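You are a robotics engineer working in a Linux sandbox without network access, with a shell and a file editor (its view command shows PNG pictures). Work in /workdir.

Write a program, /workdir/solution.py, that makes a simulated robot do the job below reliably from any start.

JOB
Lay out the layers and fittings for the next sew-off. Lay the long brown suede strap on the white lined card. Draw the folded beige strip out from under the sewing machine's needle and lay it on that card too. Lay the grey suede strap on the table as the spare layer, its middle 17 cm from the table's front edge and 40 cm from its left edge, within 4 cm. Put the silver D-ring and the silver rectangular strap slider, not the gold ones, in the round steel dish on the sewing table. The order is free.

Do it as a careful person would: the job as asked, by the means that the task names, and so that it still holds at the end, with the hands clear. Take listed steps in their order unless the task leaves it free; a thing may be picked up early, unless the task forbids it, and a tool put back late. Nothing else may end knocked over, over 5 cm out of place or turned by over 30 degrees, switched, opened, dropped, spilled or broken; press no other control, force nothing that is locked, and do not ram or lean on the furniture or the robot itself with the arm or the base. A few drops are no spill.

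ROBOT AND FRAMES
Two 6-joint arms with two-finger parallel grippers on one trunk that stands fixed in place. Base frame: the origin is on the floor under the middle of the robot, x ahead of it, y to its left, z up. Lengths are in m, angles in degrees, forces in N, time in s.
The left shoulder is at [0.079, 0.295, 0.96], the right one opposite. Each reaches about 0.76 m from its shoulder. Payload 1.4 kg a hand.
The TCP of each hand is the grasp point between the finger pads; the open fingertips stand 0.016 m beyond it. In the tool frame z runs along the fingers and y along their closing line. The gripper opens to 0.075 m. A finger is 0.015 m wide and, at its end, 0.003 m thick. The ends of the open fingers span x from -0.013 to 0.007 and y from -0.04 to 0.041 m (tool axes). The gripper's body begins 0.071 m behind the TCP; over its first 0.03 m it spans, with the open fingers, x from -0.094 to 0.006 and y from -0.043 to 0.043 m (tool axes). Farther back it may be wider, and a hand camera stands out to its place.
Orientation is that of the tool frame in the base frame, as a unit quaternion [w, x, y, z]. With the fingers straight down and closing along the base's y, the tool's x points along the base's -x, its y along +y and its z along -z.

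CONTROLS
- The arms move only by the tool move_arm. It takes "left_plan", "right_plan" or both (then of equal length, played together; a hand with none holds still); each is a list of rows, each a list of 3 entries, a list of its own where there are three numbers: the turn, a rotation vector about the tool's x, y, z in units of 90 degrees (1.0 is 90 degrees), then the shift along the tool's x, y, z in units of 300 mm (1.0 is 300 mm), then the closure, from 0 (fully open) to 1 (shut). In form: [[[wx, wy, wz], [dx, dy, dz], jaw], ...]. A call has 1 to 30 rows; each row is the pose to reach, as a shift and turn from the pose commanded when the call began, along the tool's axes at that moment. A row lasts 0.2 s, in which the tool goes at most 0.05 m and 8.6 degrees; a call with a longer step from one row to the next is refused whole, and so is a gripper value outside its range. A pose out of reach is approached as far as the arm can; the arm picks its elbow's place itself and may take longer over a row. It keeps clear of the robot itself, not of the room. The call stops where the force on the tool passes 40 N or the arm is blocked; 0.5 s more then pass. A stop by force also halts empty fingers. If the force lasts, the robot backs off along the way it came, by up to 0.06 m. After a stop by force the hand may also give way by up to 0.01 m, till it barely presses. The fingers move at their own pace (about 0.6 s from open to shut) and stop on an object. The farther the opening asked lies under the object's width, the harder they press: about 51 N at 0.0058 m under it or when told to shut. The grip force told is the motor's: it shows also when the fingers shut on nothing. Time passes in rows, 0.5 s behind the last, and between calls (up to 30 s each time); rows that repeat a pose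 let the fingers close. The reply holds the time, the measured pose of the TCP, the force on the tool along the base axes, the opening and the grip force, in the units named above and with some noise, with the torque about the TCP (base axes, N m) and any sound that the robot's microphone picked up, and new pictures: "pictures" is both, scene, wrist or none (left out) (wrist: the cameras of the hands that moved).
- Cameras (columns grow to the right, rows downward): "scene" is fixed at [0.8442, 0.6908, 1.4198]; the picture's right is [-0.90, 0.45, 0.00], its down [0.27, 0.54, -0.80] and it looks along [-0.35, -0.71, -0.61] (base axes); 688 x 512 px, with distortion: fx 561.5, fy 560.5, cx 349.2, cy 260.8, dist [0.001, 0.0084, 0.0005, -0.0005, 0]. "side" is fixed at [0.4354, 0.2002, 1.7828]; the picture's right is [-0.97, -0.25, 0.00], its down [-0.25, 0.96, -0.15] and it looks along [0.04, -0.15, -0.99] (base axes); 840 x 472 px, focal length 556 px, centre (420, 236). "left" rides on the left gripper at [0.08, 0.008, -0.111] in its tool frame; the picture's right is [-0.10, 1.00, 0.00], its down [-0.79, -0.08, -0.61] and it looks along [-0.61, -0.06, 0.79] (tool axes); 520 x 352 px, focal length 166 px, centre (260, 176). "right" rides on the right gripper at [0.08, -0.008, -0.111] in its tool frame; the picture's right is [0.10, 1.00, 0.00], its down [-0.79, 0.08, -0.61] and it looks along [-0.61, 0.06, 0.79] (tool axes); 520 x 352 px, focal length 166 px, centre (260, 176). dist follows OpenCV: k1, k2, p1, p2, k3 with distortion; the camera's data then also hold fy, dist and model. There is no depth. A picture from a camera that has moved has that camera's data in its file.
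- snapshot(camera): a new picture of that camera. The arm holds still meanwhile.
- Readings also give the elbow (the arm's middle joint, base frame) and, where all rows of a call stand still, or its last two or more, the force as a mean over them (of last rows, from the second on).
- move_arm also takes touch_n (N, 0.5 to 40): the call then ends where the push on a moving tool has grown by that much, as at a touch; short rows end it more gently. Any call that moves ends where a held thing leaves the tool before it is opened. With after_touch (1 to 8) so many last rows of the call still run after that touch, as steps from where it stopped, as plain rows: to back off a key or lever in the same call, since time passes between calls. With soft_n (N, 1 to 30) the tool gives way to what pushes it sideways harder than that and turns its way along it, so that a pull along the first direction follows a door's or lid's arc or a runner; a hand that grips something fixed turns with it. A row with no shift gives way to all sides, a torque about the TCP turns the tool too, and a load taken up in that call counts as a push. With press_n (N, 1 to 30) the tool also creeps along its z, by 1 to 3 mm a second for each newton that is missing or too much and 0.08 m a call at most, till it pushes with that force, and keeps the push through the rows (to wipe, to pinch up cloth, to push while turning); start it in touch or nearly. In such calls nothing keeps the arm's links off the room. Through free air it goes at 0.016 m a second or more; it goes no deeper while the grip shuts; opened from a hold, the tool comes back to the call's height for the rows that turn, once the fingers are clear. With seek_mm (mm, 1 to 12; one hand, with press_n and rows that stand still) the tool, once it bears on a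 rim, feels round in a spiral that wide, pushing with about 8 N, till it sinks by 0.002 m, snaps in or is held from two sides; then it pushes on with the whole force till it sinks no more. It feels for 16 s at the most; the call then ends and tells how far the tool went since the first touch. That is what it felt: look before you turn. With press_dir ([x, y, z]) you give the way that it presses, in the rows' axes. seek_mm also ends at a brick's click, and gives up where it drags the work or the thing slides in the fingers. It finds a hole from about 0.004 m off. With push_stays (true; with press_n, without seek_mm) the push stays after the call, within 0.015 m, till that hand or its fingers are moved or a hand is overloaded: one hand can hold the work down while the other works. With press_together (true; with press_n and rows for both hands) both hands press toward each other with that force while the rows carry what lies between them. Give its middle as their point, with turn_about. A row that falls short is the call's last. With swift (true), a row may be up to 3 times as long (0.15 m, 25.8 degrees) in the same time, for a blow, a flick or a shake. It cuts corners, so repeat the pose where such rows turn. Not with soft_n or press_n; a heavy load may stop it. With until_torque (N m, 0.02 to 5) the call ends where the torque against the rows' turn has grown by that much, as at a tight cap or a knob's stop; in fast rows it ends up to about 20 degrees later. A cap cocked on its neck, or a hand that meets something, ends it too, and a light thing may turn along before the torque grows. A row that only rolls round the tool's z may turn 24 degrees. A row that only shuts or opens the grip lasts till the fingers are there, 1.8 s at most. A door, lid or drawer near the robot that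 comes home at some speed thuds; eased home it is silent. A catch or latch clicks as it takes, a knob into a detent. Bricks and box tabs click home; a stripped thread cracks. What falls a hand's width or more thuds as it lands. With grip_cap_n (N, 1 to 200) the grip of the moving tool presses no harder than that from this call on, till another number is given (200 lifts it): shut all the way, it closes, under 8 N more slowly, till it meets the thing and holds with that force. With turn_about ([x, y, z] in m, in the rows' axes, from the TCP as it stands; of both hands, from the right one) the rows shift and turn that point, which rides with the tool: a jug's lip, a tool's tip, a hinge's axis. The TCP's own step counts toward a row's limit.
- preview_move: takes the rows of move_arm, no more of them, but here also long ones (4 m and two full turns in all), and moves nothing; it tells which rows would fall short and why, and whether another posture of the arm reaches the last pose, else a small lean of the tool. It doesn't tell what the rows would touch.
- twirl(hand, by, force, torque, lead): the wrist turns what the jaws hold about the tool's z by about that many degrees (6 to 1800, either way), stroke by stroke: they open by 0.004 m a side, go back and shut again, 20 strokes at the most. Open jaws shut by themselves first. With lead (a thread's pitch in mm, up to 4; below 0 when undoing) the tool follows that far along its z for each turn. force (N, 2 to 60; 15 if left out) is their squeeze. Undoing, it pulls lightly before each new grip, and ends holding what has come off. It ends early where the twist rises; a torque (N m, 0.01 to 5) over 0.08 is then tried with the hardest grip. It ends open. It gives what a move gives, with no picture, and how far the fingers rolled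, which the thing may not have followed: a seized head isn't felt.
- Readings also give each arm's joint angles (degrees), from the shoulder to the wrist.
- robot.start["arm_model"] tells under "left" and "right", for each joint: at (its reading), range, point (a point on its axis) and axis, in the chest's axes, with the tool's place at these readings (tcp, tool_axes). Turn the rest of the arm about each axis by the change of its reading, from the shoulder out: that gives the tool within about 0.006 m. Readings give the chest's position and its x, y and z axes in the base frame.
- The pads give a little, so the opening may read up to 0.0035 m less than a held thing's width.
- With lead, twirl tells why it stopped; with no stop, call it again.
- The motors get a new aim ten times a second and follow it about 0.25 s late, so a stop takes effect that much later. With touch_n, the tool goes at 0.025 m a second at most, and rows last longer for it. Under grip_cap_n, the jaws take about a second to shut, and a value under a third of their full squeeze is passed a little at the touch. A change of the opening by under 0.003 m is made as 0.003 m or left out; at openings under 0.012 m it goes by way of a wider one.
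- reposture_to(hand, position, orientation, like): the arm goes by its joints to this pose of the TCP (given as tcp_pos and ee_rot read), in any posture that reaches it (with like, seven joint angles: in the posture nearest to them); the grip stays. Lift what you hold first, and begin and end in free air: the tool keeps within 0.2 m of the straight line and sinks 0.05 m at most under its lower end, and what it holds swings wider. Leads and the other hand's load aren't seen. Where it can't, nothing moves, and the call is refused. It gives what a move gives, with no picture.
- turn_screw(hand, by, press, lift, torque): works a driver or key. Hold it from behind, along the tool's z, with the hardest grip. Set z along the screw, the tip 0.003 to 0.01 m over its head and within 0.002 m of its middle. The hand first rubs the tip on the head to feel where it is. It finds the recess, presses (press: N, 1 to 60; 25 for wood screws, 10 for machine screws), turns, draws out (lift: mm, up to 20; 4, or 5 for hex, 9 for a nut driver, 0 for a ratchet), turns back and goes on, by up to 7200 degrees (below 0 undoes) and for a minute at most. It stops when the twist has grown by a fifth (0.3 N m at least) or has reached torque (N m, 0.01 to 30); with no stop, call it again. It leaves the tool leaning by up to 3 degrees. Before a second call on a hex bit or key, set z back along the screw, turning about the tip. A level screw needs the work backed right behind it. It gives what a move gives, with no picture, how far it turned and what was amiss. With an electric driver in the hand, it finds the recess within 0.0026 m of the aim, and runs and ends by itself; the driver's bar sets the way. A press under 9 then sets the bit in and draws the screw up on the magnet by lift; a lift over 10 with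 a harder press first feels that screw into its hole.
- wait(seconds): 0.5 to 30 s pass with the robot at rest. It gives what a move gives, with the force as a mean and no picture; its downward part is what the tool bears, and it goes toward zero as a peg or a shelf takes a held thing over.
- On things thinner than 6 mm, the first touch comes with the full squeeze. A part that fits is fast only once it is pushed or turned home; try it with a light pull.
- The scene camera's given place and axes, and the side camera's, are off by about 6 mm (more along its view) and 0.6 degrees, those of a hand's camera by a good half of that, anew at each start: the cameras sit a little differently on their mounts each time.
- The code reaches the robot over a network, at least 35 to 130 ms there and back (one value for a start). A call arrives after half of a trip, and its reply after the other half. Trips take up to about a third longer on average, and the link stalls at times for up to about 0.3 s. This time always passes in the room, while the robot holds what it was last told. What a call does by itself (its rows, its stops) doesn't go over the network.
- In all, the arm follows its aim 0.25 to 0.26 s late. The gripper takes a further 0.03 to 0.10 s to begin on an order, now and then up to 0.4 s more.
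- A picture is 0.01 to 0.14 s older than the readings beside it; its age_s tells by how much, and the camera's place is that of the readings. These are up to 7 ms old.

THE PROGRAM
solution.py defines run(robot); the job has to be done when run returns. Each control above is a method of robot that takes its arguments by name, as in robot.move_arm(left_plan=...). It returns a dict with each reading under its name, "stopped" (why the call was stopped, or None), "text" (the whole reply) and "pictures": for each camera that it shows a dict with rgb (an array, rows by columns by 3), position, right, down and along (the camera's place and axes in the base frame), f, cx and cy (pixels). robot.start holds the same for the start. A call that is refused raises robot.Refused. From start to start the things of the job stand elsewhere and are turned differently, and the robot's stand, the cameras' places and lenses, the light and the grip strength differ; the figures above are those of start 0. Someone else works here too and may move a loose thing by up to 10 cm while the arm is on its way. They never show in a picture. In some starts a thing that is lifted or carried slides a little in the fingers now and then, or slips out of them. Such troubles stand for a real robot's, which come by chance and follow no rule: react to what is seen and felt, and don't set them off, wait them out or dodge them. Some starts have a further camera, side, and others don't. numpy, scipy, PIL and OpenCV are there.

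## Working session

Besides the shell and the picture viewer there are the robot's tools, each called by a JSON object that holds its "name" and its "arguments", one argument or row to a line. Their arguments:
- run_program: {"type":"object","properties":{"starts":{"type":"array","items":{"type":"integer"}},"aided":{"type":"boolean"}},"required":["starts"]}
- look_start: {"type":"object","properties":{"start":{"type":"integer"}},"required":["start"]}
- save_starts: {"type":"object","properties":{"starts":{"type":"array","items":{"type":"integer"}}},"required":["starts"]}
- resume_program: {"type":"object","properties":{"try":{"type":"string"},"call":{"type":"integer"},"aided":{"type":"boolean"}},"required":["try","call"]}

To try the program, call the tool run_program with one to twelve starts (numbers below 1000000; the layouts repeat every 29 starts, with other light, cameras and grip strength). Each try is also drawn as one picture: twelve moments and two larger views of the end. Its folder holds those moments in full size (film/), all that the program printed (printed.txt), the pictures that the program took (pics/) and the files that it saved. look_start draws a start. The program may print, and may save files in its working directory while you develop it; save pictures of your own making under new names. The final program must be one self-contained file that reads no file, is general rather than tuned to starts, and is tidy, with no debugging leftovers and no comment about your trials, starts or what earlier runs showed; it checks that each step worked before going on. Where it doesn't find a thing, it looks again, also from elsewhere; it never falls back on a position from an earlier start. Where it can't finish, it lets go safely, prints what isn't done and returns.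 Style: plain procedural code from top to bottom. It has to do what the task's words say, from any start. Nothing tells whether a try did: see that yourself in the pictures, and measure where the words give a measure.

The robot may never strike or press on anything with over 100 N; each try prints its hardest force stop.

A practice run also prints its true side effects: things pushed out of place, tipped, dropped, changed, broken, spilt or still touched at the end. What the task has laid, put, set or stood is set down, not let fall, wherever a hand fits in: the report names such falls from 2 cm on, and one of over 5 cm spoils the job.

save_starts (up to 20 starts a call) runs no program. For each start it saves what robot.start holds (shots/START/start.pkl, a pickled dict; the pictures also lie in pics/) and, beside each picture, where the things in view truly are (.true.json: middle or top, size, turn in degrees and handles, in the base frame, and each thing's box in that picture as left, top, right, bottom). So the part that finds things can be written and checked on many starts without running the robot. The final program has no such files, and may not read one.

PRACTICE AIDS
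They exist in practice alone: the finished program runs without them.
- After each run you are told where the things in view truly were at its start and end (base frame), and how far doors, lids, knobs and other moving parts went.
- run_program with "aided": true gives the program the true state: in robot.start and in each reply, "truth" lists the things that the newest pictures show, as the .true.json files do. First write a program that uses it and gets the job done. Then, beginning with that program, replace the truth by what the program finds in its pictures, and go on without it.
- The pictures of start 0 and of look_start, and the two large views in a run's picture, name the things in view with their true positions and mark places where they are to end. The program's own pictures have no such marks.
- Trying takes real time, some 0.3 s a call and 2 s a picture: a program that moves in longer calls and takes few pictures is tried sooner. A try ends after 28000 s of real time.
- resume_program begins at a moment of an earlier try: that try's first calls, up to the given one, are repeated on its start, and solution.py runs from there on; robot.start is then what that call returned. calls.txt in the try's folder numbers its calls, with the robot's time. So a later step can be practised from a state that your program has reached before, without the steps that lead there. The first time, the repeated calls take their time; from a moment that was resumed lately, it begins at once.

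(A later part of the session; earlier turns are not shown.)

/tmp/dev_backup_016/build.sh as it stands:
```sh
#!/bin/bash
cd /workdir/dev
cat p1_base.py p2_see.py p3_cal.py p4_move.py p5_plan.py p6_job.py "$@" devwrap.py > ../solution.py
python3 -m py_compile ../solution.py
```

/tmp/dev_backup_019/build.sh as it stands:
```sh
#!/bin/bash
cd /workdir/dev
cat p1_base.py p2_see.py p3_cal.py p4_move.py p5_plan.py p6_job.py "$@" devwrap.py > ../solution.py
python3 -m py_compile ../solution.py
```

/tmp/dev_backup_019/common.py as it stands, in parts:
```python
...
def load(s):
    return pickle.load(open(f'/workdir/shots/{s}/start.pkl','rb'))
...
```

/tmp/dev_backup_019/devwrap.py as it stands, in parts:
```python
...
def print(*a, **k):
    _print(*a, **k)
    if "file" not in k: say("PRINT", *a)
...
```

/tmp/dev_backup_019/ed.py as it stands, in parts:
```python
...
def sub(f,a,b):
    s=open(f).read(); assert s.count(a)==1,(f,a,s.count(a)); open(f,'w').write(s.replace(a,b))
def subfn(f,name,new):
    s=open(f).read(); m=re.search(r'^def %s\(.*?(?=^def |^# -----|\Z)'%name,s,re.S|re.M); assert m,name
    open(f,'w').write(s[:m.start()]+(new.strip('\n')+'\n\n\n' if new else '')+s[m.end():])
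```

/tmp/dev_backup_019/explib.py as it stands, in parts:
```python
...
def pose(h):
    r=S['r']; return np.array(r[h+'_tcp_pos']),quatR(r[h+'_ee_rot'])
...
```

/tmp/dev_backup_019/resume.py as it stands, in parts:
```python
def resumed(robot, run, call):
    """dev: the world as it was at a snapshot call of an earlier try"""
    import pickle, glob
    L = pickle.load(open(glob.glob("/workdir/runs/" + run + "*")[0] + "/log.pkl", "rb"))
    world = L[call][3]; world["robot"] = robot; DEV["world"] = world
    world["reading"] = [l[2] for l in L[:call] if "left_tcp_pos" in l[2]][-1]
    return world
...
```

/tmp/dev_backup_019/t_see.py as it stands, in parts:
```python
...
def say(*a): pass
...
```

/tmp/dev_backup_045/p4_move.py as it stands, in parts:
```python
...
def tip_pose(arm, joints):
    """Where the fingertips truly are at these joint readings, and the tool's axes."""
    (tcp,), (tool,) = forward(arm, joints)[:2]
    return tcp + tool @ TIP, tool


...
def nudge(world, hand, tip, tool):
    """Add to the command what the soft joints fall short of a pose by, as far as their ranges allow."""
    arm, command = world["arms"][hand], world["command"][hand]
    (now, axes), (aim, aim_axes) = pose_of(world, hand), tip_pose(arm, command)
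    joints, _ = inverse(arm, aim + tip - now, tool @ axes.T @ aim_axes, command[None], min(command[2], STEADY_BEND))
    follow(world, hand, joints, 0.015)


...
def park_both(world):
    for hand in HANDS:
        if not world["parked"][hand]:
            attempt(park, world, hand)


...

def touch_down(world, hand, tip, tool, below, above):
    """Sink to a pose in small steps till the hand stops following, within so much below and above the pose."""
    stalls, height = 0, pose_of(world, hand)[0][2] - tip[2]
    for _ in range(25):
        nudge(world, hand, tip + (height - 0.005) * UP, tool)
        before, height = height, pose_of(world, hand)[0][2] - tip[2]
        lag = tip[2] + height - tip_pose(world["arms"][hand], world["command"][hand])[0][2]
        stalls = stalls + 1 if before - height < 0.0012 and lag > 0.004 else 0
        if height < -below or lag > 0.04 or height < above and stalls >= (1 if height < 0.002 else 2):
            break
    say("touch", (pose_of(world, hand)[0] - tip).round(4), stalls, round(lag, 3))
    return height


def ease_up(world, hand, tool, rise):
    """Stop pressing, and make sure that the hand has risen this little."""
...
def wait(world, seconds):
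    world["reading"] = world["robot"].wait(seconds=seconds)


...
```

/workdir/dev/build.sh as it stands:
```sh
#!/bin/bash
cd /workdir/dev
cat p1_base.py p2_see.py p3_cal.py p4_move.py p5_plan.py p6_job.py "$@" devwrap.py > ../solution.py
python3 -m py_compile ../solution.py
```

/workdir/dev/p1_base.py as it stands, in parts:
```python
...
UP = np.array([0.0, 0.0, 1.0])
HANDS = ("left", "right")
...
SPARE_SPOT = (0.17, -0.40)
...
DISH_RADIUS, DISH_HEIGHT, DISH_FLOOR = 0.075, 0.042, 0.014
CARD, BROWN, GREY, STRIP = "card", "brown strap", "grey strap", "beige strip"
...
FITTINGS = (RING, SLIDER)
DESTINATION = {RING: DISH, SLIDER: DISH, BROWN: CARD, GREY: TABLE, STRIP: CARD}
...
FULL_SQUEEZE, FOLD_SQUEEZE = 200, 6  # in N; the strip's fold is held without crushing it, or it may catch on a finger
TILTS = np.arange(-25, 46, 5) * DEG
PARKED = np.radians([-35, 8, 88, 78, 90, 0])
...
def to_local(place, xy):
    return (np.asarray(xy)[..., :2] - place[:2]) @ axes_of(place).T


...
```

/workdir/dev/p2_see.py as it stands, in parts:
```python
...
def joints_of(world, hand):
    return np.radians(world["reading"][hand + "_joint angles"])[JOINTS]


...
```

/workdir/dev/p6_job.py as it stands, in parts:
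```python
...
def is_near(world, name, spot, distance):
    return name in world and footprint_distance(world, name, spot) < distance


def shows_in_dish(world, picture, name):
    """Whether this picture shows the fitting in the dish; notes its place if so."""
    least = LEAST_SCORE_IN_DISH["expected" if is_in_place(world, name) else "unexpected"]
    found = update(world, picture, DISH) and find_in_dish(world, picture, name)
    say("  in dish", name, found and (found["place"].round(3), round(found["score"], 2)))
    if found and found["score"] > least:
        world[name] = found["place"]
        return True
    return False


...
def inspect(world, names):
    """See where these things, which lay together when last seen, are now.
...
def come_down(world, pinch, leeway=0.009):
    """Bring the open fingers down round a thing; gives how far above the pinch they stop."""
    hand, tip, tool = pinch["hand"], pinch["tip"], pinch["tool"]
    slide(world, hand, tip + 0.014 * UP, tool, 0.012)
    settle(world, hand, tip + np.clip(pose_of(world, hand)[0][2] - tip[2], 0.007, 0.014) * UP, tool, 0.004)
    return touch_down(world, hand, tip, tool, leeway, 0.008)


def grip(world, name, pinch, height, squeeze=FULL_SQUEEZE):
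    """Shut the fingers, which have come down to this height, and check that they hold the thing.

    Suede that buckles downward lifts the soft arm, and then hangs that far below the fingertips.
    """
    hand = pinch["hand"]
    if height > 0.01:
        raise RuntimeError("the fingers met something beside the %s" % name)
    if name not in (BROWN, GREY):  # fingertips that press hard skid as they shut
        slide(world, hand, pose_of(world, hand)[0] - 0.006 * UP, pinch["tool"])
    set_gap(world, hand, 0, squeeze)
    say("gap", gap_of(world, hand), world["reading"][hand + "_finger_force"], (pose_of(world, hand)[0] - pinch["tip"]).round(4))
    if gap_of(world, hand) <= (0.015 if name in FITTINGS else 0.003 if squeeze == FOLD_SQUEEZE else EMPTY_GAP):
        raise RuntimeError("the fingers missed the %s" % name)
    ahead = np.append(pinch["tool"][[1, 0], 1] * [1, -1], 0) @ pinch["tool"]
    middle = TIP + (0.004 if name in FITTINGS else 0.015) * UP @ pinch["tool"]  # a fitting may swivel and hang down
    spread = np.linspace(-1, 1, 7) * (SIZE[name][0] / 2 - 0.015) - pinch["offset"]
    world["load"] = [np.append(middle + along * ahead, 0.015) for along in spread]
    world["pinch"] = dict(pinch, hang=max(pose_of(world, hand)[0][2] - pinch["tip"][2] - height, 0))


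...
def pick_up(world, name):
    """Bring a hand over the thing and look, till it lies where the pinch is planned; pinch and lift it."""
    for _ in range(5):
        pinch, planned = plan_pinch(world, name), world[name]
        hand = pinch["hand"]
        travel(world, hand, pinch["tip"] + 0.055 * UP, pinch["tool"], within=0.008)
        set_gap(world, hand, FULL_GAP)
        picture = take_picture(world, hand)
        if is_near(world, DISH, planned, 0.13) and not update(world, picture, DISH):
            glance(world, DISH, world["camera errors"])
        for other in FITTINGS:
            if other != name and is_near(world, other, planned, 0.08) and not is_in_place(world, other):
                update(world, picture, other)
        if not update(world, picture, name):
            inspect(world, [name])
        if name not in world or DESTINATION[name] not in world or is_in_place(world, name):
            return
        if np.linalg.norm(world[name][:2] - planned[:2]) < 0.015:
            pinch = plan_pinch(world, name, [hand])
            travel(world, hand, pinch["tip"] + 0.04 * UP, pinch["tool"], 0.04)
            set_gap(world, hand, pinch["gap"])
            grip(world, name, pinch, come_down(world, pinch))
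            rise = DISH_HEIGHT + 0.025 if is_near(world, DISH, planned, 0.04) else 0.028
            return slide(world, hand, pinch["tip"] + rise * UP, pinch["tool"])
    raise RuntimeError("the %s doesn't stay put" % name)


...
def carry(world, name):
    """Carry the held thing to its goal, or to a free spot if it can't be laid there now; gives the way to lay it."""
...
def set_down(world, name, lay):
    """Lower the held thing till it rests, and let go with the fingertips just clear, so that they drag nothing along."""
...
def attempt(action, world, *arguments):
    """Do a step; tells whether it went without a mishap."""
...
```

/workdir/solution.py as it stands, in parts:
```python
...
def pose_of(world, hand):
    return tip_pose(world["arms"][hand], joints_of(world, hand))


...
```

```bash
cd /workdir/dev && cat p3_cal.py
```

```text
# ---------------------------------------------------------------- the table, and the errors of arms and cameras

def find_table(world, pictures):
    """The table's rough place: the rectangle of its size that holds most of its colour and least floor."""
    step, best = 0.01, (-np.inf, None)
    cells = tuple(int(side / step) for side in TABLE_SIZE)
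    for yaw in np.arange(-80, 81, 2.5) * DEG:
        evidence = 0
        for picture in pictures:
            view = top_view(world, picture, np.array([0, 0, yaw]), (-0.1, -1.5), (1.6, 1.5), step, TABLE_Z)
            sharpness = np.minimum(1, 0.003 / pixel_size(view["camera"], view["points"]))
            floor = (view["colours"][..., 0] < -0.3) & (view["colours"][..., 1] > 0.1)
            evidence = evidence + (is_bare(view["colours"]) - 0.6 * floor - 0.02) * view["seen"] * sharpness
        sums = cv2.boxFilter(evidence, -1, cells, anchor=(0, cells[1] - 1), normalize=False, borderType=cv2.BORDER_CONSTANT)
        cell = np.unravel_index(sums[:, :80].argmax(), sums[:, :80].shape)
        if sums[cell] > best[0]:
            best = sums[cell], np.append(view["points"][cell][:2], yaw)
    return best[1]


def outline(name):
    """Spots along a sheet's edges, or the table's front and left edge, and the inward normals there."""
    if name == TABLE:
        corners, spacing = np.array([[0.6, 0], [0, 0], [0, -1.2]]), 0.025
    else:
        corners, spacing = np.array(SIZE[name]) / 2 * [[1, 1], [-1, 1], [-1, -1], [1, -1], [1, 1]], 0.008
    spots, normals = [], []
    for start, end in zip(corners, corners[1:]):
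        length = np.linalg.norm(end - start)
        along = (end - start) / length
        for distance in np.arange(0.8 * spacing, length - spacing / 2, spacing):
            spots.append(start + distance * along)
            normals.append([-along[1], along[0]])
    return np.array(spots), np.array(normals)


def sight_edges(world, picture, name, place, within):
    """The pixels at which a thing's edges show, within so many pixels of where they are expected."""
    camera, (spots, normals) = camera_of(world, picture), outline(name)
    pixels, inner, beside = (project(camera, at_height(to_base(place, spots + shift), TABLE_Z + TOP[name]))
                             for shift in (0, 0.001 * normals, 0.001 * normals[:, ::-1]))
    across = (beside - pixels)[:, ::-1] * [1, -1]
    across *= (np.sign((across * (inner - pixels)).sum(1)) / (np.linalg.norm(across, axis=1) + 1e-9))[:, None]
    offsets = np.arange(-within - 2, within + 2.1, 0.5)
    colours, seen = sample_at(picture, pixels[:, None] + offsets[:, None] * across[:, None])
    wanted = COLOUR[name] * COLOUR_WEIGHT
    step = (colours[:, 8:] - colours[:, :-8]) * COLOUR_WEIGHT / np.linalg.norm(wanted)
    share = step @ wanted / np.linalg.norm(wanted)
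    good = seen[:, 8:] & seen[:, :-8] & (share > 0.45) & (np.linalg.norm(step, axis=-1) < 1.2 * share)
    good &= is_bare(colours[:, 8:]) if name == TABLE else is_bare(colours[:, :-8]) & (share < 1.6)
    slope = (colours[:, 5:-3] - colours[:, 3:-5]) * COLOUR_WEIGHT @ wanted * good
    peak = np.clip(slope.argmax(1), 1, slope.shape[1] - 2)
    before, top, after = (slope[np.arange(len(peak)), peak + k] for k in (-1, 0, 1))
    offset = offsets[4 + peak] + np.clip(0.25 * (before - after) / np.minimum(before - 2 * top + after, -1e-9), -0.25, 0.25)
    found = (before > 0) & (top > 0) & (after > 0)
    return {"name": name, "spots": spots[found], "across": across[found], "pixels": (pixels + offset[:, None] * across)[found]}


def adjust(world, pictures, sightings, tolerance):
    """Fit the errors of arms and cameras, and the places of table and sheets, to the sighted edges."""
    unknowns = [(world[name], np.array([1.0, 1.0, 3.0])) for name in (TABLE, CARD, BROWN, GREY) if name in world]
    free = 3 * len(unknowns)
    for arm in world["arms"].values():
        unknowns += [(arm["joint error"], np.full(6, 0.05)), (arm["shift"], np.full(3, 0.025))]
    unknowns += [(error, np.repeat([0.01, 0.008], 3)) for error in world["camera errors"].values()]
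    spread = np.concatenate([scale for _, scale in unknowns])

    def misses(values):
        for (target, _), part in zip(unknowns, np.split(values, np.cumsum([len(scale) for _, scale in unknowns]))):
            target[:] = part
        parts = []
        for picture, edges in zip(pictures, sightings):
            camera = camera_of(world, picture)
            for edge in edges:
                points = at_height(to_base(world[edge["name"]], edge["spots"]), TABLE_Z + TOP[edge["name"]])
                parts.append(((project(camera, points) - edge["pixels"]) * edge["across"]).sum(1))
        return np.concatenate(parts)

    values = np.concatenate([target for target, _ in unknowns])
    prior = np.diag(1 / spread ** 2)
    for scale in tolerance * np.array([4, 2, 1, 1]):
        miss = misses(values)
        jacobian = np.array([misses(values + change) - miss for change in 1e-6 * np.eye(len(values))]) / 1e-6
        weight = 0.15 / (1 + (miss / scale) ** 2)
        pull = prior[:, free:] @ values[free:]
        values = values - np.linalg.solve(jacobian * weight @ jacobian.T + prior, jacobian @ (weight * miss) + pull)
    misses(values)  # leaves the fitted values in the world
    say("miss", np.median(np.abs(misses(values))).round(2)) if tolerance < 1 else 0


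def measure_mount(arm, pictures):
    """How far the hand camera sits from its given place, from where the open fingertips stay dark in its pictures."""
    bright = np.minimum(np.percentile([np.exp(picture["colours"][..., 0]) for picture in pictures], 80, 0), 1)
    camera = dict(pictures[0])
    rows, targets = [0.2 * np.eye(3)], [np.zeros(3)]
    for corner in TIP_CORNERS:
        low = project(camera, corner).astype(int) - 14
        window = cv2.resize(bright[low[1]:low[1] + 29, low[0]:low[0] + 29], None, fx=4, fy=4, interpolation=cv2.INTER_CUBIC)
        _, labels = cv2.connectedComponents((window < 0.55 * np.median(window[:20])).astype(np.uint8))
        row, column = np.nonzero(labels == labels[-1, window[-1].argmin()])
        if row.min() > 4:
            pixel = low + (np.array([column[row < row.min() + 6].mean(), row.min()]) + 0.5) / 4 - 0.5
            ray = camera["axes"] @ np.append((pixel - camera["centre"]) / camera["f"], 1)
            rows.append(np.eye(3) - np.outer(ray, ray) / (ray @ ray))
            targets.append(rows[-1] @ (corner - camera["position"]))
    error = np.linalg.lstsq(np.vstack(rows), np.concatenate(targets), rcond=None)[0]
    if np.linalg.norm(error) < 0.012:
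        arm["mount error"] = error


def note_best(world, name, finds, within):
    """Note the place on which most of these finds of a thing agree, from the best of them."""
    finds = [found for found in finds if found]

    def support(found):
        near = [other for other in finds if np.linalg.norm(other["place"][:2] - found["place"][:2]) < within]
        return found["score"] + sum(other["score"] - 0.4 for other in near)

    if finds:
        world[name] = max(finds, key=support)["place"].copy()


def calibrate(world, pictures):
    """Learn the errors of arms and cameras from pictures of the table's edges, the card and the straps.

    The grey strap has the floor's colour, so it is looked for only when the table's edges are well known.
    """
    for hand in HANDS:
        measure_mount(world["arms"][hand], [picture for picture in pictures if picture["name"] == hand])
    sightings = [[sight_edges(world, picture, TABLE, world[TABLE], 22)] for picture in pictures]
    for names in ((CARD, BROWN), (GREY,)):
        for name in names:
            finds = [find(world, picture, name) for picture in pictures]
            note_best(world, name, finds, 0.05)
            for picture, edges, found in zip(pictures, sightings, finds):
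                if found and found["score"] > 0.4 and np.linalg.norm(found["place"][:2] - world[name][:2]) < 0.09:
                    place = np.append(found["place"][:2], world[name][2] + wrap(found["place"][2] - world[name][2], np.pi))
                    edges.append(sight_edges(world, picture, name, place, 6))
        adjust(world, pictures, sightings, 3.0)
    names = [name for name in (TABLE, CARD, BROWN, GREY) if name in world]
    for within in (7, 3):
        sightings = [[sight_edges(world, picture, name, world[name], within) for name in names] for picture in pictures]
        adjust(world, pictures, sightings, within / 5)
```

```bash
cd /workdir/dev && cat > t_force.py <<'E'
from t_see import *
import os, re, multiprocessing as mp
def one(run):
    try: L=pickle.load(open(run+'/log.pkl','rb')); T=open(run+'/say.txt').read().split('\n')
    except Exception: return []
    out=[]; name=None
    for j,line in enumerate(T):
        m=re.match(r'(\d+) ===== (.*)',line)
        if m: name=m.group(2)
        m=re.match(r'(\d+) touch \[(.*?)\] (\d+) (\S+)',line)
        if m and j+1<len(T):
            end=int(m.group(1)); hfin=float(m.group(2).split()[2])
            kind='set' if ' release ' in T[j+1] else 'pick'
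            h='left' if 'left_plan' in L[end-1][1] else 'right'
            k=end-1
            while L[k][3] is None: k-=1
            W=L[k][3]; rows=[]
            for q in range(end-6,end):
                r=L[q][2]
                if 'left_tcp_pos' not in r: continue
                W['reading']=r; rows.append((pose_of(W,h)[0][2],r[h+'_force'][2]))
            rows=np.array(rows); rows[:,0]+=hfin-rows[-1,0]
            out.append((os.path.basename(run),name,kind,rows))
    return out
if __name__=='__main__':
    runs=sorted(r for r in glob.glob('/workdir/runs/0[345]*') if int(r[14:17])>=39)
    with mp.Pool(2) as P: R=sum(P.map(one,runs),[])
    print(len(R))
    for run,name,kind,rows in R:
        if (rows[:-1,1]>6).any(): print(run,name,kind,' '.join('%d,%.0f'%(round(a*1000),b) for a,b in rows))
E
cp ../solution.py /tmp/clean.py; ./build.sh; python3 t_force.py; cp /tmp/clean.py ../solution.py
```

```text
593
039_start236 D-ring pick 19,2 12,4 7,3 6,7 5,12 5,16
039_start253 D-ring pick 20,2 14,1 9,2 5,1 -1,9 -2,4
039_start265 strap slider set 18,9 17,9 17,12 13,11 10,12 7,13
039_start265 brown strap pick 21,2 14,3 8,2 7,7 7,8 6,11
039_start271 D-ring pick 17,1 11,1 7,1 3,2 2,6 1,7
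040_start241 grey strap set 15,2 9,3 5,2 3,4 2,7 2,9
040_start241 beige strip set 15,0 9,3 7,2 6,4 5,7 5,6
040_start243 grey strap pick 11,1 6,1 4,2 2,4 2,6 2,8
040_start244 D-ring set 17,1 11,2 4,2 3,4 4,6 3,6
040_start248 D-ring pick 22,2 13,1 7,1 5,2 4,7 4,5
040_start265 brown strap pick 42,1 20,3 15,2 7,1 6,6 6,8
042_start250 strap slider set 16,2 11,1 7,1 5,4 5,8 4,11
042_start250 brown strap set 14,2 10,2 6,1 4,4 4,6 3,7
042_start251 grey strap set 11,2 6,1 4,3 3,5 2,8 2,8
042_start254 grey strap pick 21,1 13,2 8,2 4,3 3,6 3,7
042_start254 grey strap set 6,3 5,5 5,5 3,8 3,9 2,10
042_start268 D-ring pick 16,2 10,3 5,2 1,1 -2,8 -2,17
042_start268 grey strap pick 18,2 14,2 8,-0 5,4 5,7 5,10
043_start258 brown strap pick 20,2 14,2 9,2 5,4 4,6 4,9
043_start258 grey strap set 9,2 5,2 5,4 4,5 3,7 2,10
043_start259 grey strap set 12,3 8,2 5,3 4,4 3,6 2,8
043_start261 D-ring pick 21,2 13,1 9,2 4,5 4,7 4,7
043_start263 strap slider set 9,4 4,2 4,3 3,5 4,7 3,8
043_start263 brown strap pick 42,1 20,1 15,2 8,2 9,6 8,9
043_start264 D-ring pick 18,1 14,1 9,1 5,1 5,7 4,10
049_start322 D-ring pick 18,1 12,1 9,2 3,2 3,7 3,12
049_start323 D-ring pick 42,1 19,1 13,1 7,2 6,7 5,11
052_start324 D-ring pick 10,7 10,11 10,15 9,18 8,23 8,28
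052_start324 D-ring pick 10,9 10,12 9,15 9,20 9,25 8,28
052_start324 D-ring pick 11,4 10,9 10,14 9,18 8,23 8,28
052_start324 strap slider pick 20,1 13,2 9,2 6,3 6,7 6,8
054_start338 brown strap pick 20,2 12,2 8,1 3,3 3,8 3,8
054_start339 D-ring pick 13,2 9,2 4,1 2,4 2,8 2,11
054_start341 grey strap set 14,2 9,1 6,2 4,3 4,7 3,8
054_start344 D-ring pick 20,3 13,2 8,2 6,3 6,6 5,10
054_start345 brown strap pick 47,2 21,1 14,2 6,2 7,6 6,12
054_start345 grey strap set 8,1 6,3 6,5 4,7 4,10 3,11
054_start346 grey strap set 13,2 8,2 6,3 4,5 3,7 3,8
054_start347 brown strap pick 21,1 11,2 7,0 5,4 5,6 5,8
054_start348 D-ring pick 14,0 9,1 4,2 3,5 3,8 3,9
056_start355 brown strap pick 42,2 16,2 11,1 6,2 6,7 5,11
056_start355 grey strap pick 17,1 13,2 9,3 9,6 8,10 8,12
056_start355 grey strap set 17,2 13,1 8,2 3,4 3,10 2,16
056_start355 beige strip set 16,1 11,2 7,3 3,6 2,13 2,25
```

```bash
cd /workdir/dev && python3 - <<'E'
from ed import *
subfn('p4_move.py','touch_down','''
def touch_down(world, hand, tip, tool, below, above):
    """Sink to a pose in small steps till the hand presses or stops following, within so much below and above the pose."""
    stalls, height = 0, pose_of(world, hand)[0][2] - tip[2]
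    for _ in range(25):
        nudge(world, hand, tip + (height - 0.005) * UP, tool)
        before, height = height, pose_of(world, hand)[0][2] - tip[2]
        lag = tip[2] + height - tip_pose(world["arms"][hand], world["command"][hand])[0][2]
        stalls = stalls + 1 if before - height < 0.0012 and lag > 0.004 else 0
        touching = world["reading"][hand + "_force"][2] > TOUCH_FORCE or stalls >= (1 if height < 0.002 else 2)
        if height < -below or lag > 0.04 or height < above and touching:
            break
    say("touch", (pose_of(world, hand)[0] - tip).round(4), stalls, round(lag, 3))
    return height
''')
sub('p1_base.py','TILTS = np.arange','TOUCH_FORCE = 6  # in N; more than the joints\' friction shows while the hand sinks freely\nTILTS = np.arange')
subfn('p6_job.py','is_in_place','''
def is_in_place(world, name, margin=0.0):
    """Whether a thing, where it was last seen, lies as the job asks; a layer with this much to spare."""
    if name not in world or DESTINATION[name] not in world:
        return False
    local = to_local(world[DESTINATION[name]], world[name])
    if name in FITTINGS:
        return np.linalg.norm(local) < DISH_RADIUS - 0.015
    if name == GREY:
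        return np.linalg.norm(local - SPARE_SPOT) < 0.03 - margin
    return np.linalg.norm(local / (0.042 - margin, 0.034 - margin)) < 1
''')
sub('p6_job.py','''DESTINATION[name] not in world or is_in_place(world, name):
            return
        if np''','''DESTINATION[name] not in world or is_in_place(world, name, 0.008):
            return
        if np''')
E
cat > xd.py <<'E'


exec(open("/workdir/dev/resume.py").read())
def run(robot):
    import pickle
    L = pickle.load(open("/workdir/runs/056_start355/log.pkl", "rb"))
    world = resumed(robot, "056_start355", max(i for i, l in enumerate(L) if l[3] is not None))
    world["reading"] = robot.wait(seconds=0.5)
    world["jaw"] = dict.fromkeys(HANDS, 0.0)
    world["command"] = {hand: joints_of(world, hand) for hand in HANDS}
    world["parked"] = dict.fromkeys(HANDS, True)
    for names in ([CARD], [STRIP, BROWN, CARD]):
        inspect(world, names)
    say("strip", to_local(world[CARD], world[STRIP]), "brown", to_local(world[CARD], world[BROWN]))
    if is_in_place(world, STRIP):
        attempt(pick_up, world, STRIP)
        if world["load"]:
            set_down(world, STRIP, carry(world, STRIP))
    attempt(lay_out, world)
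    park_both(world)
    print([is_in_place(world, name) for name in DESTINATION])
E
./build.sh xd.py
```

```text
(no output)
```

{"name": "resume_program", "arguments": {
  "try": "055_start355",
  "call": 372,
  "aided": true
}}

```text
start 355: the program ran to its end; ended at 709 s after 62 calls; force stops 0; side effects: job card was pushed out of place; picture: runs/059_start355/film.png
truly, at the start (base frame, m): suede strap middle [0.17, 0.467, 0.761], its own corners [[0.104, 0.425, 0.763], [0.138, 0.396, 0.761], [0.236, 0.509, 0.761], [0.201, 0.538, 0.763]], 100% lying open; job card middle [0.26, 0.304, 0.76], turned -73.0 degrees; folded suede strip middle [0.532, 0.462, 0.83], its own corners [[0.557, 0.514, 0.859], [0.584, 0.487, 0.859], [0.583, 0.485, 0.861], [0.556, 0.512, 0.861]], 45% lying open; suede strap middle [0.022, 0.587, 0.761], its own corners [[-0.049, 0.555, 0.763], [-0.02, 0.521, 0.761], [0.094, 0.618, 0.761], [0.065, 0.652, 0.763]], 100% lying open; sewing table front top [0.396, 0.184, 0.76], turned -45.0 degrees; D-ring middle [0.303, 0.142, 0.762], turned -114.0 degrees; fittings dish middle [0.468, 0.028, 0.781], turned 30.0 degrees; strap slider middle [0.398, 0.258, 0.762], turned -62.0 degrees; thread tension dial middle [0.529, 0.405, 0.926], turned to -0.0 degrees (shut 0.0, open 240.0); zigzag slider middle [0.566, 0.354, 1.001], slid to 0.0 (shut 0.0, open 0.036); foot pressure knob middle [0.535, 0.466, 1.054], turned to 90.0 degrees (shut 0.0, open 180.0); needle bar middle [0.531, 0.458, 0.884], slid to -0.0 (shut -0.024, open 0.01); presser foot middle [0.535, 0.467, 0.863], slid to 0.0114 (shut 0.0, open 0.012); presser foot thumb screw middle [0.53, 0.477, 0.86], turned to 0.0 degrees (shut 0.0, open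 90.0); slide plate middle [0.498, 0.49, 0.821], slid to 0.0 (shut 0.0, open 0.05); doubled suede offcut middle [0.346, 0.557, 0.762], its own corners [[0.344, 0.624, 0.761], [0.384, 0.612, 0.761], [0.385, 0.604, 0.762], [0.345, 0.617, 0.762]], 55% lying open
truly, at the end (base frame, m): suede strap middle [0.297, 0.299, 0.769], its own corners [[0.304, 0.376, 0.77], [0.26, 0.367, 0.77], [0.29, 0.222, 0.761], [0.333, 0.231, 0.763]], 99% lying open; job card middle [0.298, 0.292, 0.76], turned -109.0 degrees; folded suede strip middle [0.311, 0.28, 0.777], its own corners [[0.314, 0.349, 0.785], [0.345, 0.34, 0.768], [0.347, 0.338, 0.768], [0.316, 0.348, 0.786]], 47% lying open; suede strap middle [0.165, 0.463, 0.765], its own corners [[0.097, 0.425, 0.762], [0.129, 0.394, 0.761], [0.232, 0.501, 0.767], [0.2, 0.532, 0.768]], 100% lying open; sewing table front top [0.396, 0.184, 0.76], turned -45.0 degrees; D-ring middle [0.443, 0.041, 0.776], turned -151.0 degrees; fittings dish middle [0.468, 0.028, 0.781], turned 30.0 degrees; strap slider middle [0.475, 0.008, 0.776], turned -31.0 degrees; foot pressure knob middle [0.535, 0.466, 1.054], turned to 90.0 degrees (shut 0.0, open 180.0); thread tension dial middle [0.529, 0.405, 0.926], turned to 0.0 degrees (shut 0.0, open 240.0); needle bar middle [0.531, 0.458, 0.884], slid to -0.0 (shut -0.024, open 0.01); doubled suede offcut middle [0.346, 0.557, 0.762], its own corners [[0.344, 0.624, 0.761], [0.384, 0.612, 0.761], [0.385, 0.604, 0.762], [0.345, 0.617, 0.762]], 55% lying open; slide plate middle [0.498, 0.49, 0.821], slid to 0.0 (shut 0.0, open 0.05); presser foot thumb screw middle [0.53, 0.477, 0.86], turned to 0.0 degrees (shut 0.0, open 90.0); presser foot middle [0.535, 0.467, 0.863], slid to 0.0117 (shut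 0.0, open 0.012); doubled suede offcut middle [0.282, 0.6, 0.762], its own corners [[0.301, 0.658, 0.761], [0.336, 0.63, 0.761], [0.329, 0.624, 0.762], [0.294, 0.652, 0.762]], 55% lying open
truly, parts that move: thread tension dial turns from 0 (shut) to 240 (open) degrees: -0 at the start, -0 to -0 on the way, 0 at the end; zigzag slider slides from 0 (shut) to 36 (open) mm: 0 at the start, 0 to 0 on the way, 0 at the end; foot pressure knob turns from 0 (shut) to 180 (open) degrees: 90 at the start, 90 to 90 on the way, 90 at the end; needle bar slides from -24 (shut) to 10 (open) mm: -0 at the start, -0 to -0 on the way, -0 at the end; presser foot slides from 0 (shut) to 12 (open) mm: 11.4 at the start, 11.4 to 11.7 on the way, 11.7 at the end; presser foot thumb screw turns from 0 (shut) to 90 (open) degrees: 0 at the start, 0 to 0 on the way, 0 at the end; slide plate slides from 0 (shut) to 50 (open) mm: 0 at the start, 0 to 0 on the way, 0 at the end; presser foot lever turns from 0 (shut) to 85 (open) degrees: 83.2 at the start, 83.2 to 83.2 on the way, 83.2 at the end
[np.True_, np.True_, np.True_, np.True_, np.True_]
```

View /workdir/runs/059_start355/film.png

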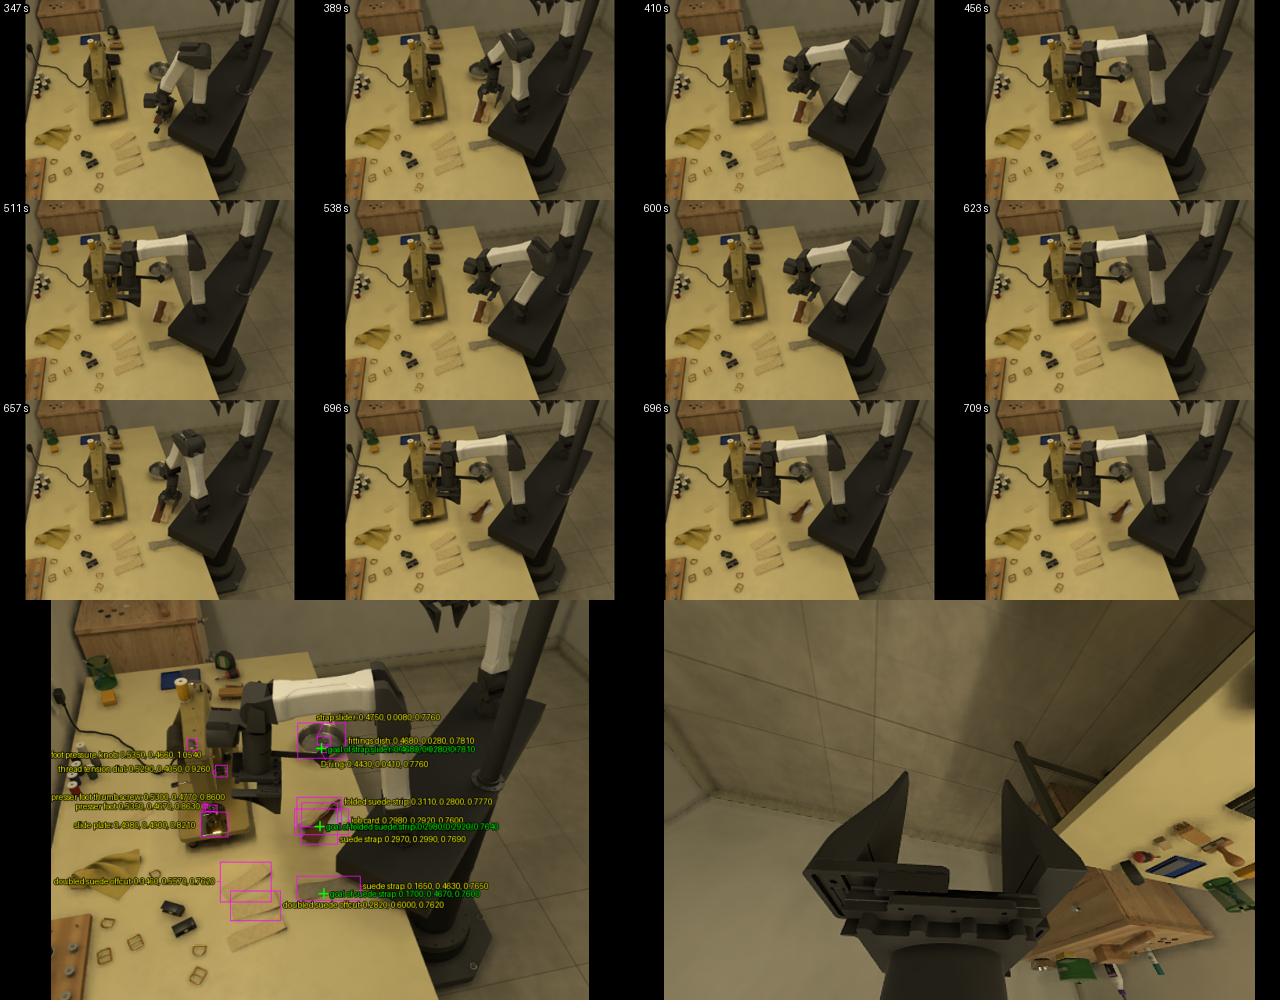

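```bash
cd /workdir/dev && grep -v " find " ../runs/059_start355/say.txt | cut -c1-160; cat trk.py; python3 trk.py 059_start355 0 62
```

```text
14 strip [0.0084 0.0374] brown [ 0.0039 -0.0023]
14 ===== beige strip
14 pinch beige strip left cost 4.6 tilt -14 offset -0.000
17 pinch beige strip left cost 4.5 tilt -14 offset -0.000
20 pinch beige strip left cost 4.5 tilt -14 offset -0.000
28 touch [0.0024 0.0003 0.0025] 1 0.012
30 gap 0.0042 16.2 [0.0038 0.0106 0.0128]
32 lay cost 0.3 tilt -14 heading 72
47 touch [-0.0004 -0.003   0.0038] 0 0.014
48 release 0.0038 [-0.0002 -0.0058  0.0202]
54   rides [0.24 0.86] 7406 [9.57 8.78 8.9 ]
56 ===== final
62   in dish D-ring (array([0.445, 0.042, 3.591]), 0.64)
62   in dish strap slider (array([0.477, 0.009, 2.596]), 0.76)
63 PRINT [np.True_, np.True_, np.True_, np.True_, np.True_]
63 cpu 8 real 373
# trk.py RUN lo hi : strip / brown / tip in card axes per call
from t_see import *
run=glob.glob('/workdir/runs/'+sys.argv[1]+'*')[0]; L=pickle.load(open(run+'/log.pkl','rb')); W=None; card=None; h='left'
for i,(n,k,r,snap) in enumerate(L):
    if snap: W=snap
    T={}
    for t in r.get('truth') or []:
        T.setdefault(t['name'],[]).append(t)
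    if 'job card' in T: t=T['job card'][0]; card=np.array([*t['centre'][:2],t['yaw']*DEG])
    if n=='move_arm': h='left' if 'left_plan' in k else 'right'
    if int(sys.argv[2])<=i<=int(sys.argv[3]) and 'left_tcp_pos' in r:
        W['reading']=r; tip,tool=pose_of(W,h); f=lambda p:np.append(to_local(card,np.array(p))*1000,(p[2]-0.76)*1000).round().astype(int)
        s=[f(t['centre']) for t in T.get('folded suede strip',[])]; b=[f(t['centre']) for t in T.get('suede strap',[]) if np.linalg.norm(np.array(t['centre'][:2])-card[:2])<0.12]
        c=[f(np.mean(t['own_corners'],0)) for t in T.get('folded suede strip',[])]
        print(i,n[:4],h[0],'tip',f(tip),'gap',r[h+'_finger_gap'],'strip',*s,'end',*c,'brown',*b,'card',(card*[1000,1000,1/DEG]).round().astype(int))Traceback (most recent call last):
  File "/workdir/dev/trk.py", line 12, in <module>
    W['reading']=r; tip,tool=pose_of(W,h); f=lambda p:np.append(to_local(card,np.array(p))*1000,(p[2]-0.76)*1000).round().astype(int)
    ~^^^^^^^^^^^
TypeError: 'NoneType' object does not support item assignment
```

```bash
cd /workdir/dev && sed -i 's/and .left_tcp_pos. in r:/and "left_tcp_pos" in r and W is not None and card is not None:/' trk.py && python3 trk.py 059_start355 0 62 | cut -c1-170
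```

```text
5 move l tip [-31 -47 145] gap 0.075 strip [-10 -36  11] end [ 46 -42  36] brown [-9  4  8] card [294 291 -70]
6 wait l tip [-31 -47 145] gap 0.075 strip [-10 -36  11] end [ 46 -42  36] brown [-9  4  8] card [294 291 -70]
8 move l tip [-29 -43 145] gap 0.075 strip [-10 -36  11] end [ 46 -42  36] brown [-9  4  8] card [294 291 -70]
9 wait l tip [-29 -44 144] gap 0.075 strip [-10 -36  11] end [ 46 -42  36] brown [-9  4  8] card [294 291 -70]
11 move l tip [-20 -25 141] gap 0.075 strip [-10 -36  11] end [ 46 -42  36] brown [-9  4  8] card [294 291 -70]
12 wait l tip [-20 -24 141] gap 0.075 strip [-10 -36  11] end [ 46 -42  36] brown [-9  4  8] card [294 291 -70]
14 move l tip [ -7 -38  59] gap 0.075 strip [-10 -36  11] end [ 46 -42  36] brown [-9  4  8] card [294 291 -70]
15 wait l tip [ -7 -38  59] gap 0.075 strip [-10 -36  11] end [ 46 -42  36] brown [-9  4  8] card [294 291 -70]
17 move l tip [  6 -36  57] gap 0.075 strip [-10 -36  11] end [ 46 -42  36] brown [-9  4  8] card [294 291 -70]
18 wait l tip [  6 -36  57] gap 0.075 strip [-10 -36  11] end [ 46 -42  36] brown [-9  4  8] card [294 291 -70]
20 move l tip [  0 -33  45] gap 0.075 strip [-10 -36  11] end [ 46 -42  36] brown [-9  4  8] card [294 291 -70]
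21 move l tip [  0 -34  45] gap 0.0601 strip [-10 -36  11] end [ 46 -42  36] brown [-9  4  8] card [294 291 -70]
22 move l tip [ -1 -34  17] gap 0.0601 strip [-10 -36  11] end [ 46 -42  36] brown [-9  4  8] card [294 291 -70]
23 move l tip [ -5 -34  14] gap 0.0601 strip [-10 -36  11] end [ 46 -42  36] brown [-9  4  8] card [294 291 -70]
24 move l tip [ -5 -34  10] gap 0.0601 strip [-10 -36  11] end [ 46 -42  36] brown [-10   6   7] card [294 291 -70]
25 move l tip [ -4 -33   5] gap 0.0601 strip [-10 -36  11] end [ 46 -42  36] brown [-10   8   5] card [294 291 -70]
26 move l tip [ -1 -34   3] gap 0.0601 strip [ -9 -38  11] end [ 46 -40  36] brown [-10   6   3] card [297 293 -73]
27 move l tip [  0 -35   2] gap 0.0601 strip [ -9 -38  11] end [ 46 -40  37] brown [-10   6   4] card [297 293 -73]
28 move l tip [ -2 -34   3] gap 0.0601 strip [ -9 -38  11] end [ 46 -40  37] brown [-10   6   4] card [297 293 -73]
29 move l tip [ 16 -28  13] gap 0.0042 strip [ 10 -31  12] end [72 -9 18] brown [-8 -2  8] card [ 297  300 -108]
30 move l tip [ 24 -32  29] gap 0.0042 strip [ 19 -34  25] end [ 81 -13  37] brown [-7 -3  8] card [ 297  298 -108]
32 move l tip [ 14 -11  45] gap 0.004 strip [ 17 -14  40] end [17 48 59] brown [-7 -3  8] card [ 297  298 -108]
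33 move l tip [ 1 12 57] gap 0.0038 strip [ 7 16 49] end [-57  26  60] brown [-7 -3  8] card [ 297  298 -108]
34 wait l tip [ 1 12 57] gap 0.0038 strip [ 7 16 49] end [-57  26  60] brown [-7 -3  8] card [ 297  298 -108]
36 move l tip [ 1 13 52] gap 0.0038 strip [ 7 17 44] end [-57  25  56] brown [-7 -3  8] card [ 297  298 -108]
37 move l tip [ 1 15 51] gap 0.0038 strip [ 6 20 43] end [-58  27  55] brown [-7 -3  8] card [ 297  298 -108]
38 move l tip [ 2 13 45] gap 0.0038 strip [ 8 17 37] end [-57  25  49] brown [-7 -3  8] card [ 297  298 -108]
39 move l tip [ 1 13 40] gap 0.0038 strip [ 7 18 32] end [-57  26  44] brown [-7 -3  8] card [ 297  298 -108]
40 move l tip [ 2 12 35] gap 0.0038 strip [ 8 17 27] end [-57  25  39] brown [-8 -2  8] card [ 297  298 -108]
41 move l tip [ 1 13 32] gap 0.0038 strip [ 8 17 25] end [-57  26  36] brown [-8 -2  8] card [ 297  298 -108]
42 move l tip [ 2 13 28] gap 0.0038 strip [ 8 17 23] end [-56  27  32] brown [-8 -2  8] card [ 297  298 -108]
43 move l tip [ 2 14 27] gap 0.0038 strip [ 8 17 22] end [-56  28  30] brown [-8 -2  8] card [ 297  298 -108]
44 move l tip [ 1 13 19] gap 0.0038 strip [ 8 17 14] end [-57  25  24] brown [-7  0  6] card [ 297  297 -108]
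45 move l tip [ 1 12 17] gap 0.0038 strip [ 8 17 13] end [-57  23  23] brown [-7 -1  5] card [ 298  296 -109]
46 move l tip [ 1 11 15] gap 0.0038 strip [ 8 17 13] end [-57  20  22] brown [-7 -1  4] card [ 299  294 -110]
47 move l tip [ 2 12 21] gap 0.0038 strip [ 8 17 16] end [-57  23  26] brown [-7 -1  6] card [ 298  292 -109]
48 move l tip [ 1 11 20] gap 0.0464 strip [ 7 16 17] end [-60  14  18] brown [-6 -3  9] card [ 298  292 -109]
49 wait l tip [ 1 11 20] gap 0.0464 strip [ 7 16 17] end [-60  14  17] brown [-6 -3  9] card [ 298  292 -109]
51 move l tip [-14  10  87] gap 0.0464 strip [ 7 16 17] end [-60  14  17] brown [-6 -3  9] card [ 298  292 -109]
52 wait l tip [-14  10  86] gap 0.0464 strip [ 7 16 17] end [-60  14  17] brown [-6 -3  9] card [ 298  292 -109]
54 move l tip [-162  -56  237] gap 0.0464 strip [ 7 16 17] end [-60  14  17] brown [-6 -3  9] card [ 298  292 -109]
58 move l tip [173 231  90] gap 0.0464 strip [ 7 16 17] end [-60  14  17] brown [-6 -3  9] card [ 298  292 -109]
59 move l tip [173 231  91] gap 0.075 strip [ 7 16 17] end [-60  14  17] brown [-6 -3  9] card [ 298  292 -109]
60 wait l tip [173 231  91] gap 0.075 strip [ 7 16 17] end [-60  14  17] brown [-6 -3  9] card [ 298  292 -109]
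62 move l tip [-162  -57  238] gap 0.075 strip [ 7 16 17] end [-60  14  17] brown [-6 -3  9] card [ 298  292 -109]
```

```bash
cd /workdir/dev && python3 - <<'E'
from ed import *
sub('p6_job.py','''    if name not in (BROWN, GREY):  # fingertips that press hard skid as they shut
''','''    if name == STRIP and name in world and is_near(world, CARD, pinch["tip"], pinch["gap"] / 2):
        ease_up(world, hand, pinch["tool"], 0.004)  # a fingertip that rests on the card turns it as the fingers shut
    elif name not in (BROWN, GREY):  # fingertips that press hard skid as they shut
''')
E
./build.sh xd.py
```

```text
(no output)
```

{"name": "resume_program", "arguments": {
  "try": "055_start355",
  "call": 372,
  "aided": true
}}

```text
start 355: the program ran to its end; ended at 702 s after 61 calls; force stops 0; side effects: none; picture: runs/060_start355/film.png
truly, at the start (base frame, m): suede strap middle [0.17, 0.467, 0.761], its own corners [[0.104, 0.425, 0.763], [0.138, 0.396, 0.761], [0.236, 0.509, 0.761], [0.201, 0.538, 0.763]], 100% lying open; job card middle [0.26, 0.304, 0.76], turned -73.0 degrees; folded suede strip middle [0.532, 0.462, 0.83], its own corners [[0.557, 0.514, 0.859], [0.584, 0.487, 0.859], [0.583, 0.485, 0.861], [0.556, 0.512, 0.861]], 45% lying open; suede strap middle [0.022, 0.587, 0.761], its own corners [[-0.049, 0.555, 0.763], [-0.02, 0.521, 0.761], [0.094, 0.618, 0.761], [0.065, 0.652, 0.763]], 100% lying open; sewing table front top [0.396, 0.184, 0.76], turned -45.0 degrees; D-ring middle [0.303, 0.142, 0.762], turned -114.0 degrees; fittings dish middle [0.468, 0.028, 0.781], turned 30.0 degrees; strap slider middle [0.398, 0.258, 0.762], turned -62.0 degrees; thread tension dial middle [0.529, 0.405, 0.926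], turned to -0.0 degrees (shut 0.0, open 240.0); zigzag slider middle [0.566, 0.354, 1.001], slid to 0.0 (shut 0.0, open 0.036); foot pressure knob middle [0.535, 0.466, 1.054], turned to 90.0 degrees (shut 0.0, open 180.0); needle bar middle [0.531, 0.458, 0.884], slid to -0.0 (shut -0.024, open 0.01); presser foot middle [0.535, 0.467, 0.863], slid to 0.0114 (shut 0.0, open 0.012); presser foot thumb screw middle [0.53, 0.477, 0.86], turned to 0.0 degrees (shut 0.0, open 90.0); slide plate middle [0.498, 0.49, 0.821], slid to 0.0 (shut 0.0, open 0.05); doubled suede offcut middle [0.346, 0.557, 0.762], its own corners [[0.344, 0.624, 0.761], [0.384, 0.612, 0.761], [0.385, 0.604, 0.762], [0.345, 0.617, 0.762]], 55% lying open
truly, at the end (base frame, m): suede strap middle [0.3, 0.312, 0.768], its own corners [[0.289, 0.388, 0.761], [0.248, 0.369, 0.761], [0.313, 0.236, 0.767], [0.352, 0.255, 0.772]], 98% lying open; job card middle [0.292, 0.297, 0.76], turned -70.0 degrees; folded suede strip middle [0.266, 0.301, 0.776], its own corners [[0.302, 0.258, 0.808], [0.279, 0.243, 0.803], [0.271, 0.249, 0.809], [0.298, 0.266, 0.814]], 39% lying open; suede strap middle [0.165, 0.463, 0.765], its own corners [[0.097, 0.425, 0.762], [0.129, 0.394, 0.761], [0.232, 0.501, 0.767], [0.2, 0.532, 0.768]], 100% lying open; sewing table front top [0.396, 0.184, 0.76], turned -45.0 degrees; D-ring middle [0.443, 0.041, 0.776], turned -151.0 degrees; fittings dish middle [0.468, 0.028, 0.781], turned 30.0 degrees; strap slider middle [0.475, 0.008, 0.776], turned -31.0 degrees; foot pressure knob middle [0.535, 0.466, 1.054], turned to 90.0 degrees (shut 0.0, open 180.0); thread tension dial middle [0.529, 0.405, 0.926], turned to 0.0 degrees (shut 0.0, open 240.0); needle bar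 middle [0.531, 0.458, 0.884], slid to -0.0 (shut -0.024, open 0.01); doubled suede offcut middle [0.346, 0.557, 0.762], its own corners [[0.344, 0.624, 0.761], [0.384, 0.612, 0.761], [0.385, 0.604, 0.762], [0.345, 0.617, 0.762]], 55% lying open; presser foot thumb screw middle [0.53, 0.477, 0.86], turned to 0.0 degrees (shut 0.0, open 90.0); slide plate middle [0.498, 0.49, 0.821], slid to 0.0 (shut 0.0, open 0.05); presser foot middle [0.535, 0.467, 0.863], slid to 0.0117 (shut 0.0, open 0.012); presser foot lever middle [0.568, 0.498, 0.934], turned to 83.2 degrees (shut 0.0, open 85.0)
truly, parts that move: thread tension dial turns from 0 (shut) to 240 (open) degrees: -0 at the start, -0 to -0 on the way, 0 at the end; zigzag slider slides from 0 (shut) to 36 (open) mm: 0 at the start, 0 to 0 on the way, 0 at the end; foot pressure knob turns from 0 (shut) to 180 (open) degrees: 90 at the start, 90 to 90 on the way, 90 at the end; needle bar slides from -24 (shut) to 10 (open) mm: -0 at the start, -0 to -0 on the way, -0 at the end; presser foot slides from 0 (shut) to 12 (open) mm: 11.4 at the start, 11.4 to 11.7 on the way, 11.7 at the end; presser foot thumb screw turns from 0 (shut) to 90 (open) degrees: 0 at the start, 0 to 0 on the way, 0 at the end; slide plate slides from 0 (shut) to 50 (open) mm: 0 at the start, 0 to 0 on the way, 0 at the end; thread take-up lever turns from -25 (shut) to 60 (open) degrees: 0.1 at the start, 0.1 to 0.1 on the way, 0.1 at the end
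[np.True_, np.True_, np.True_, np.True_, np.True_]
```

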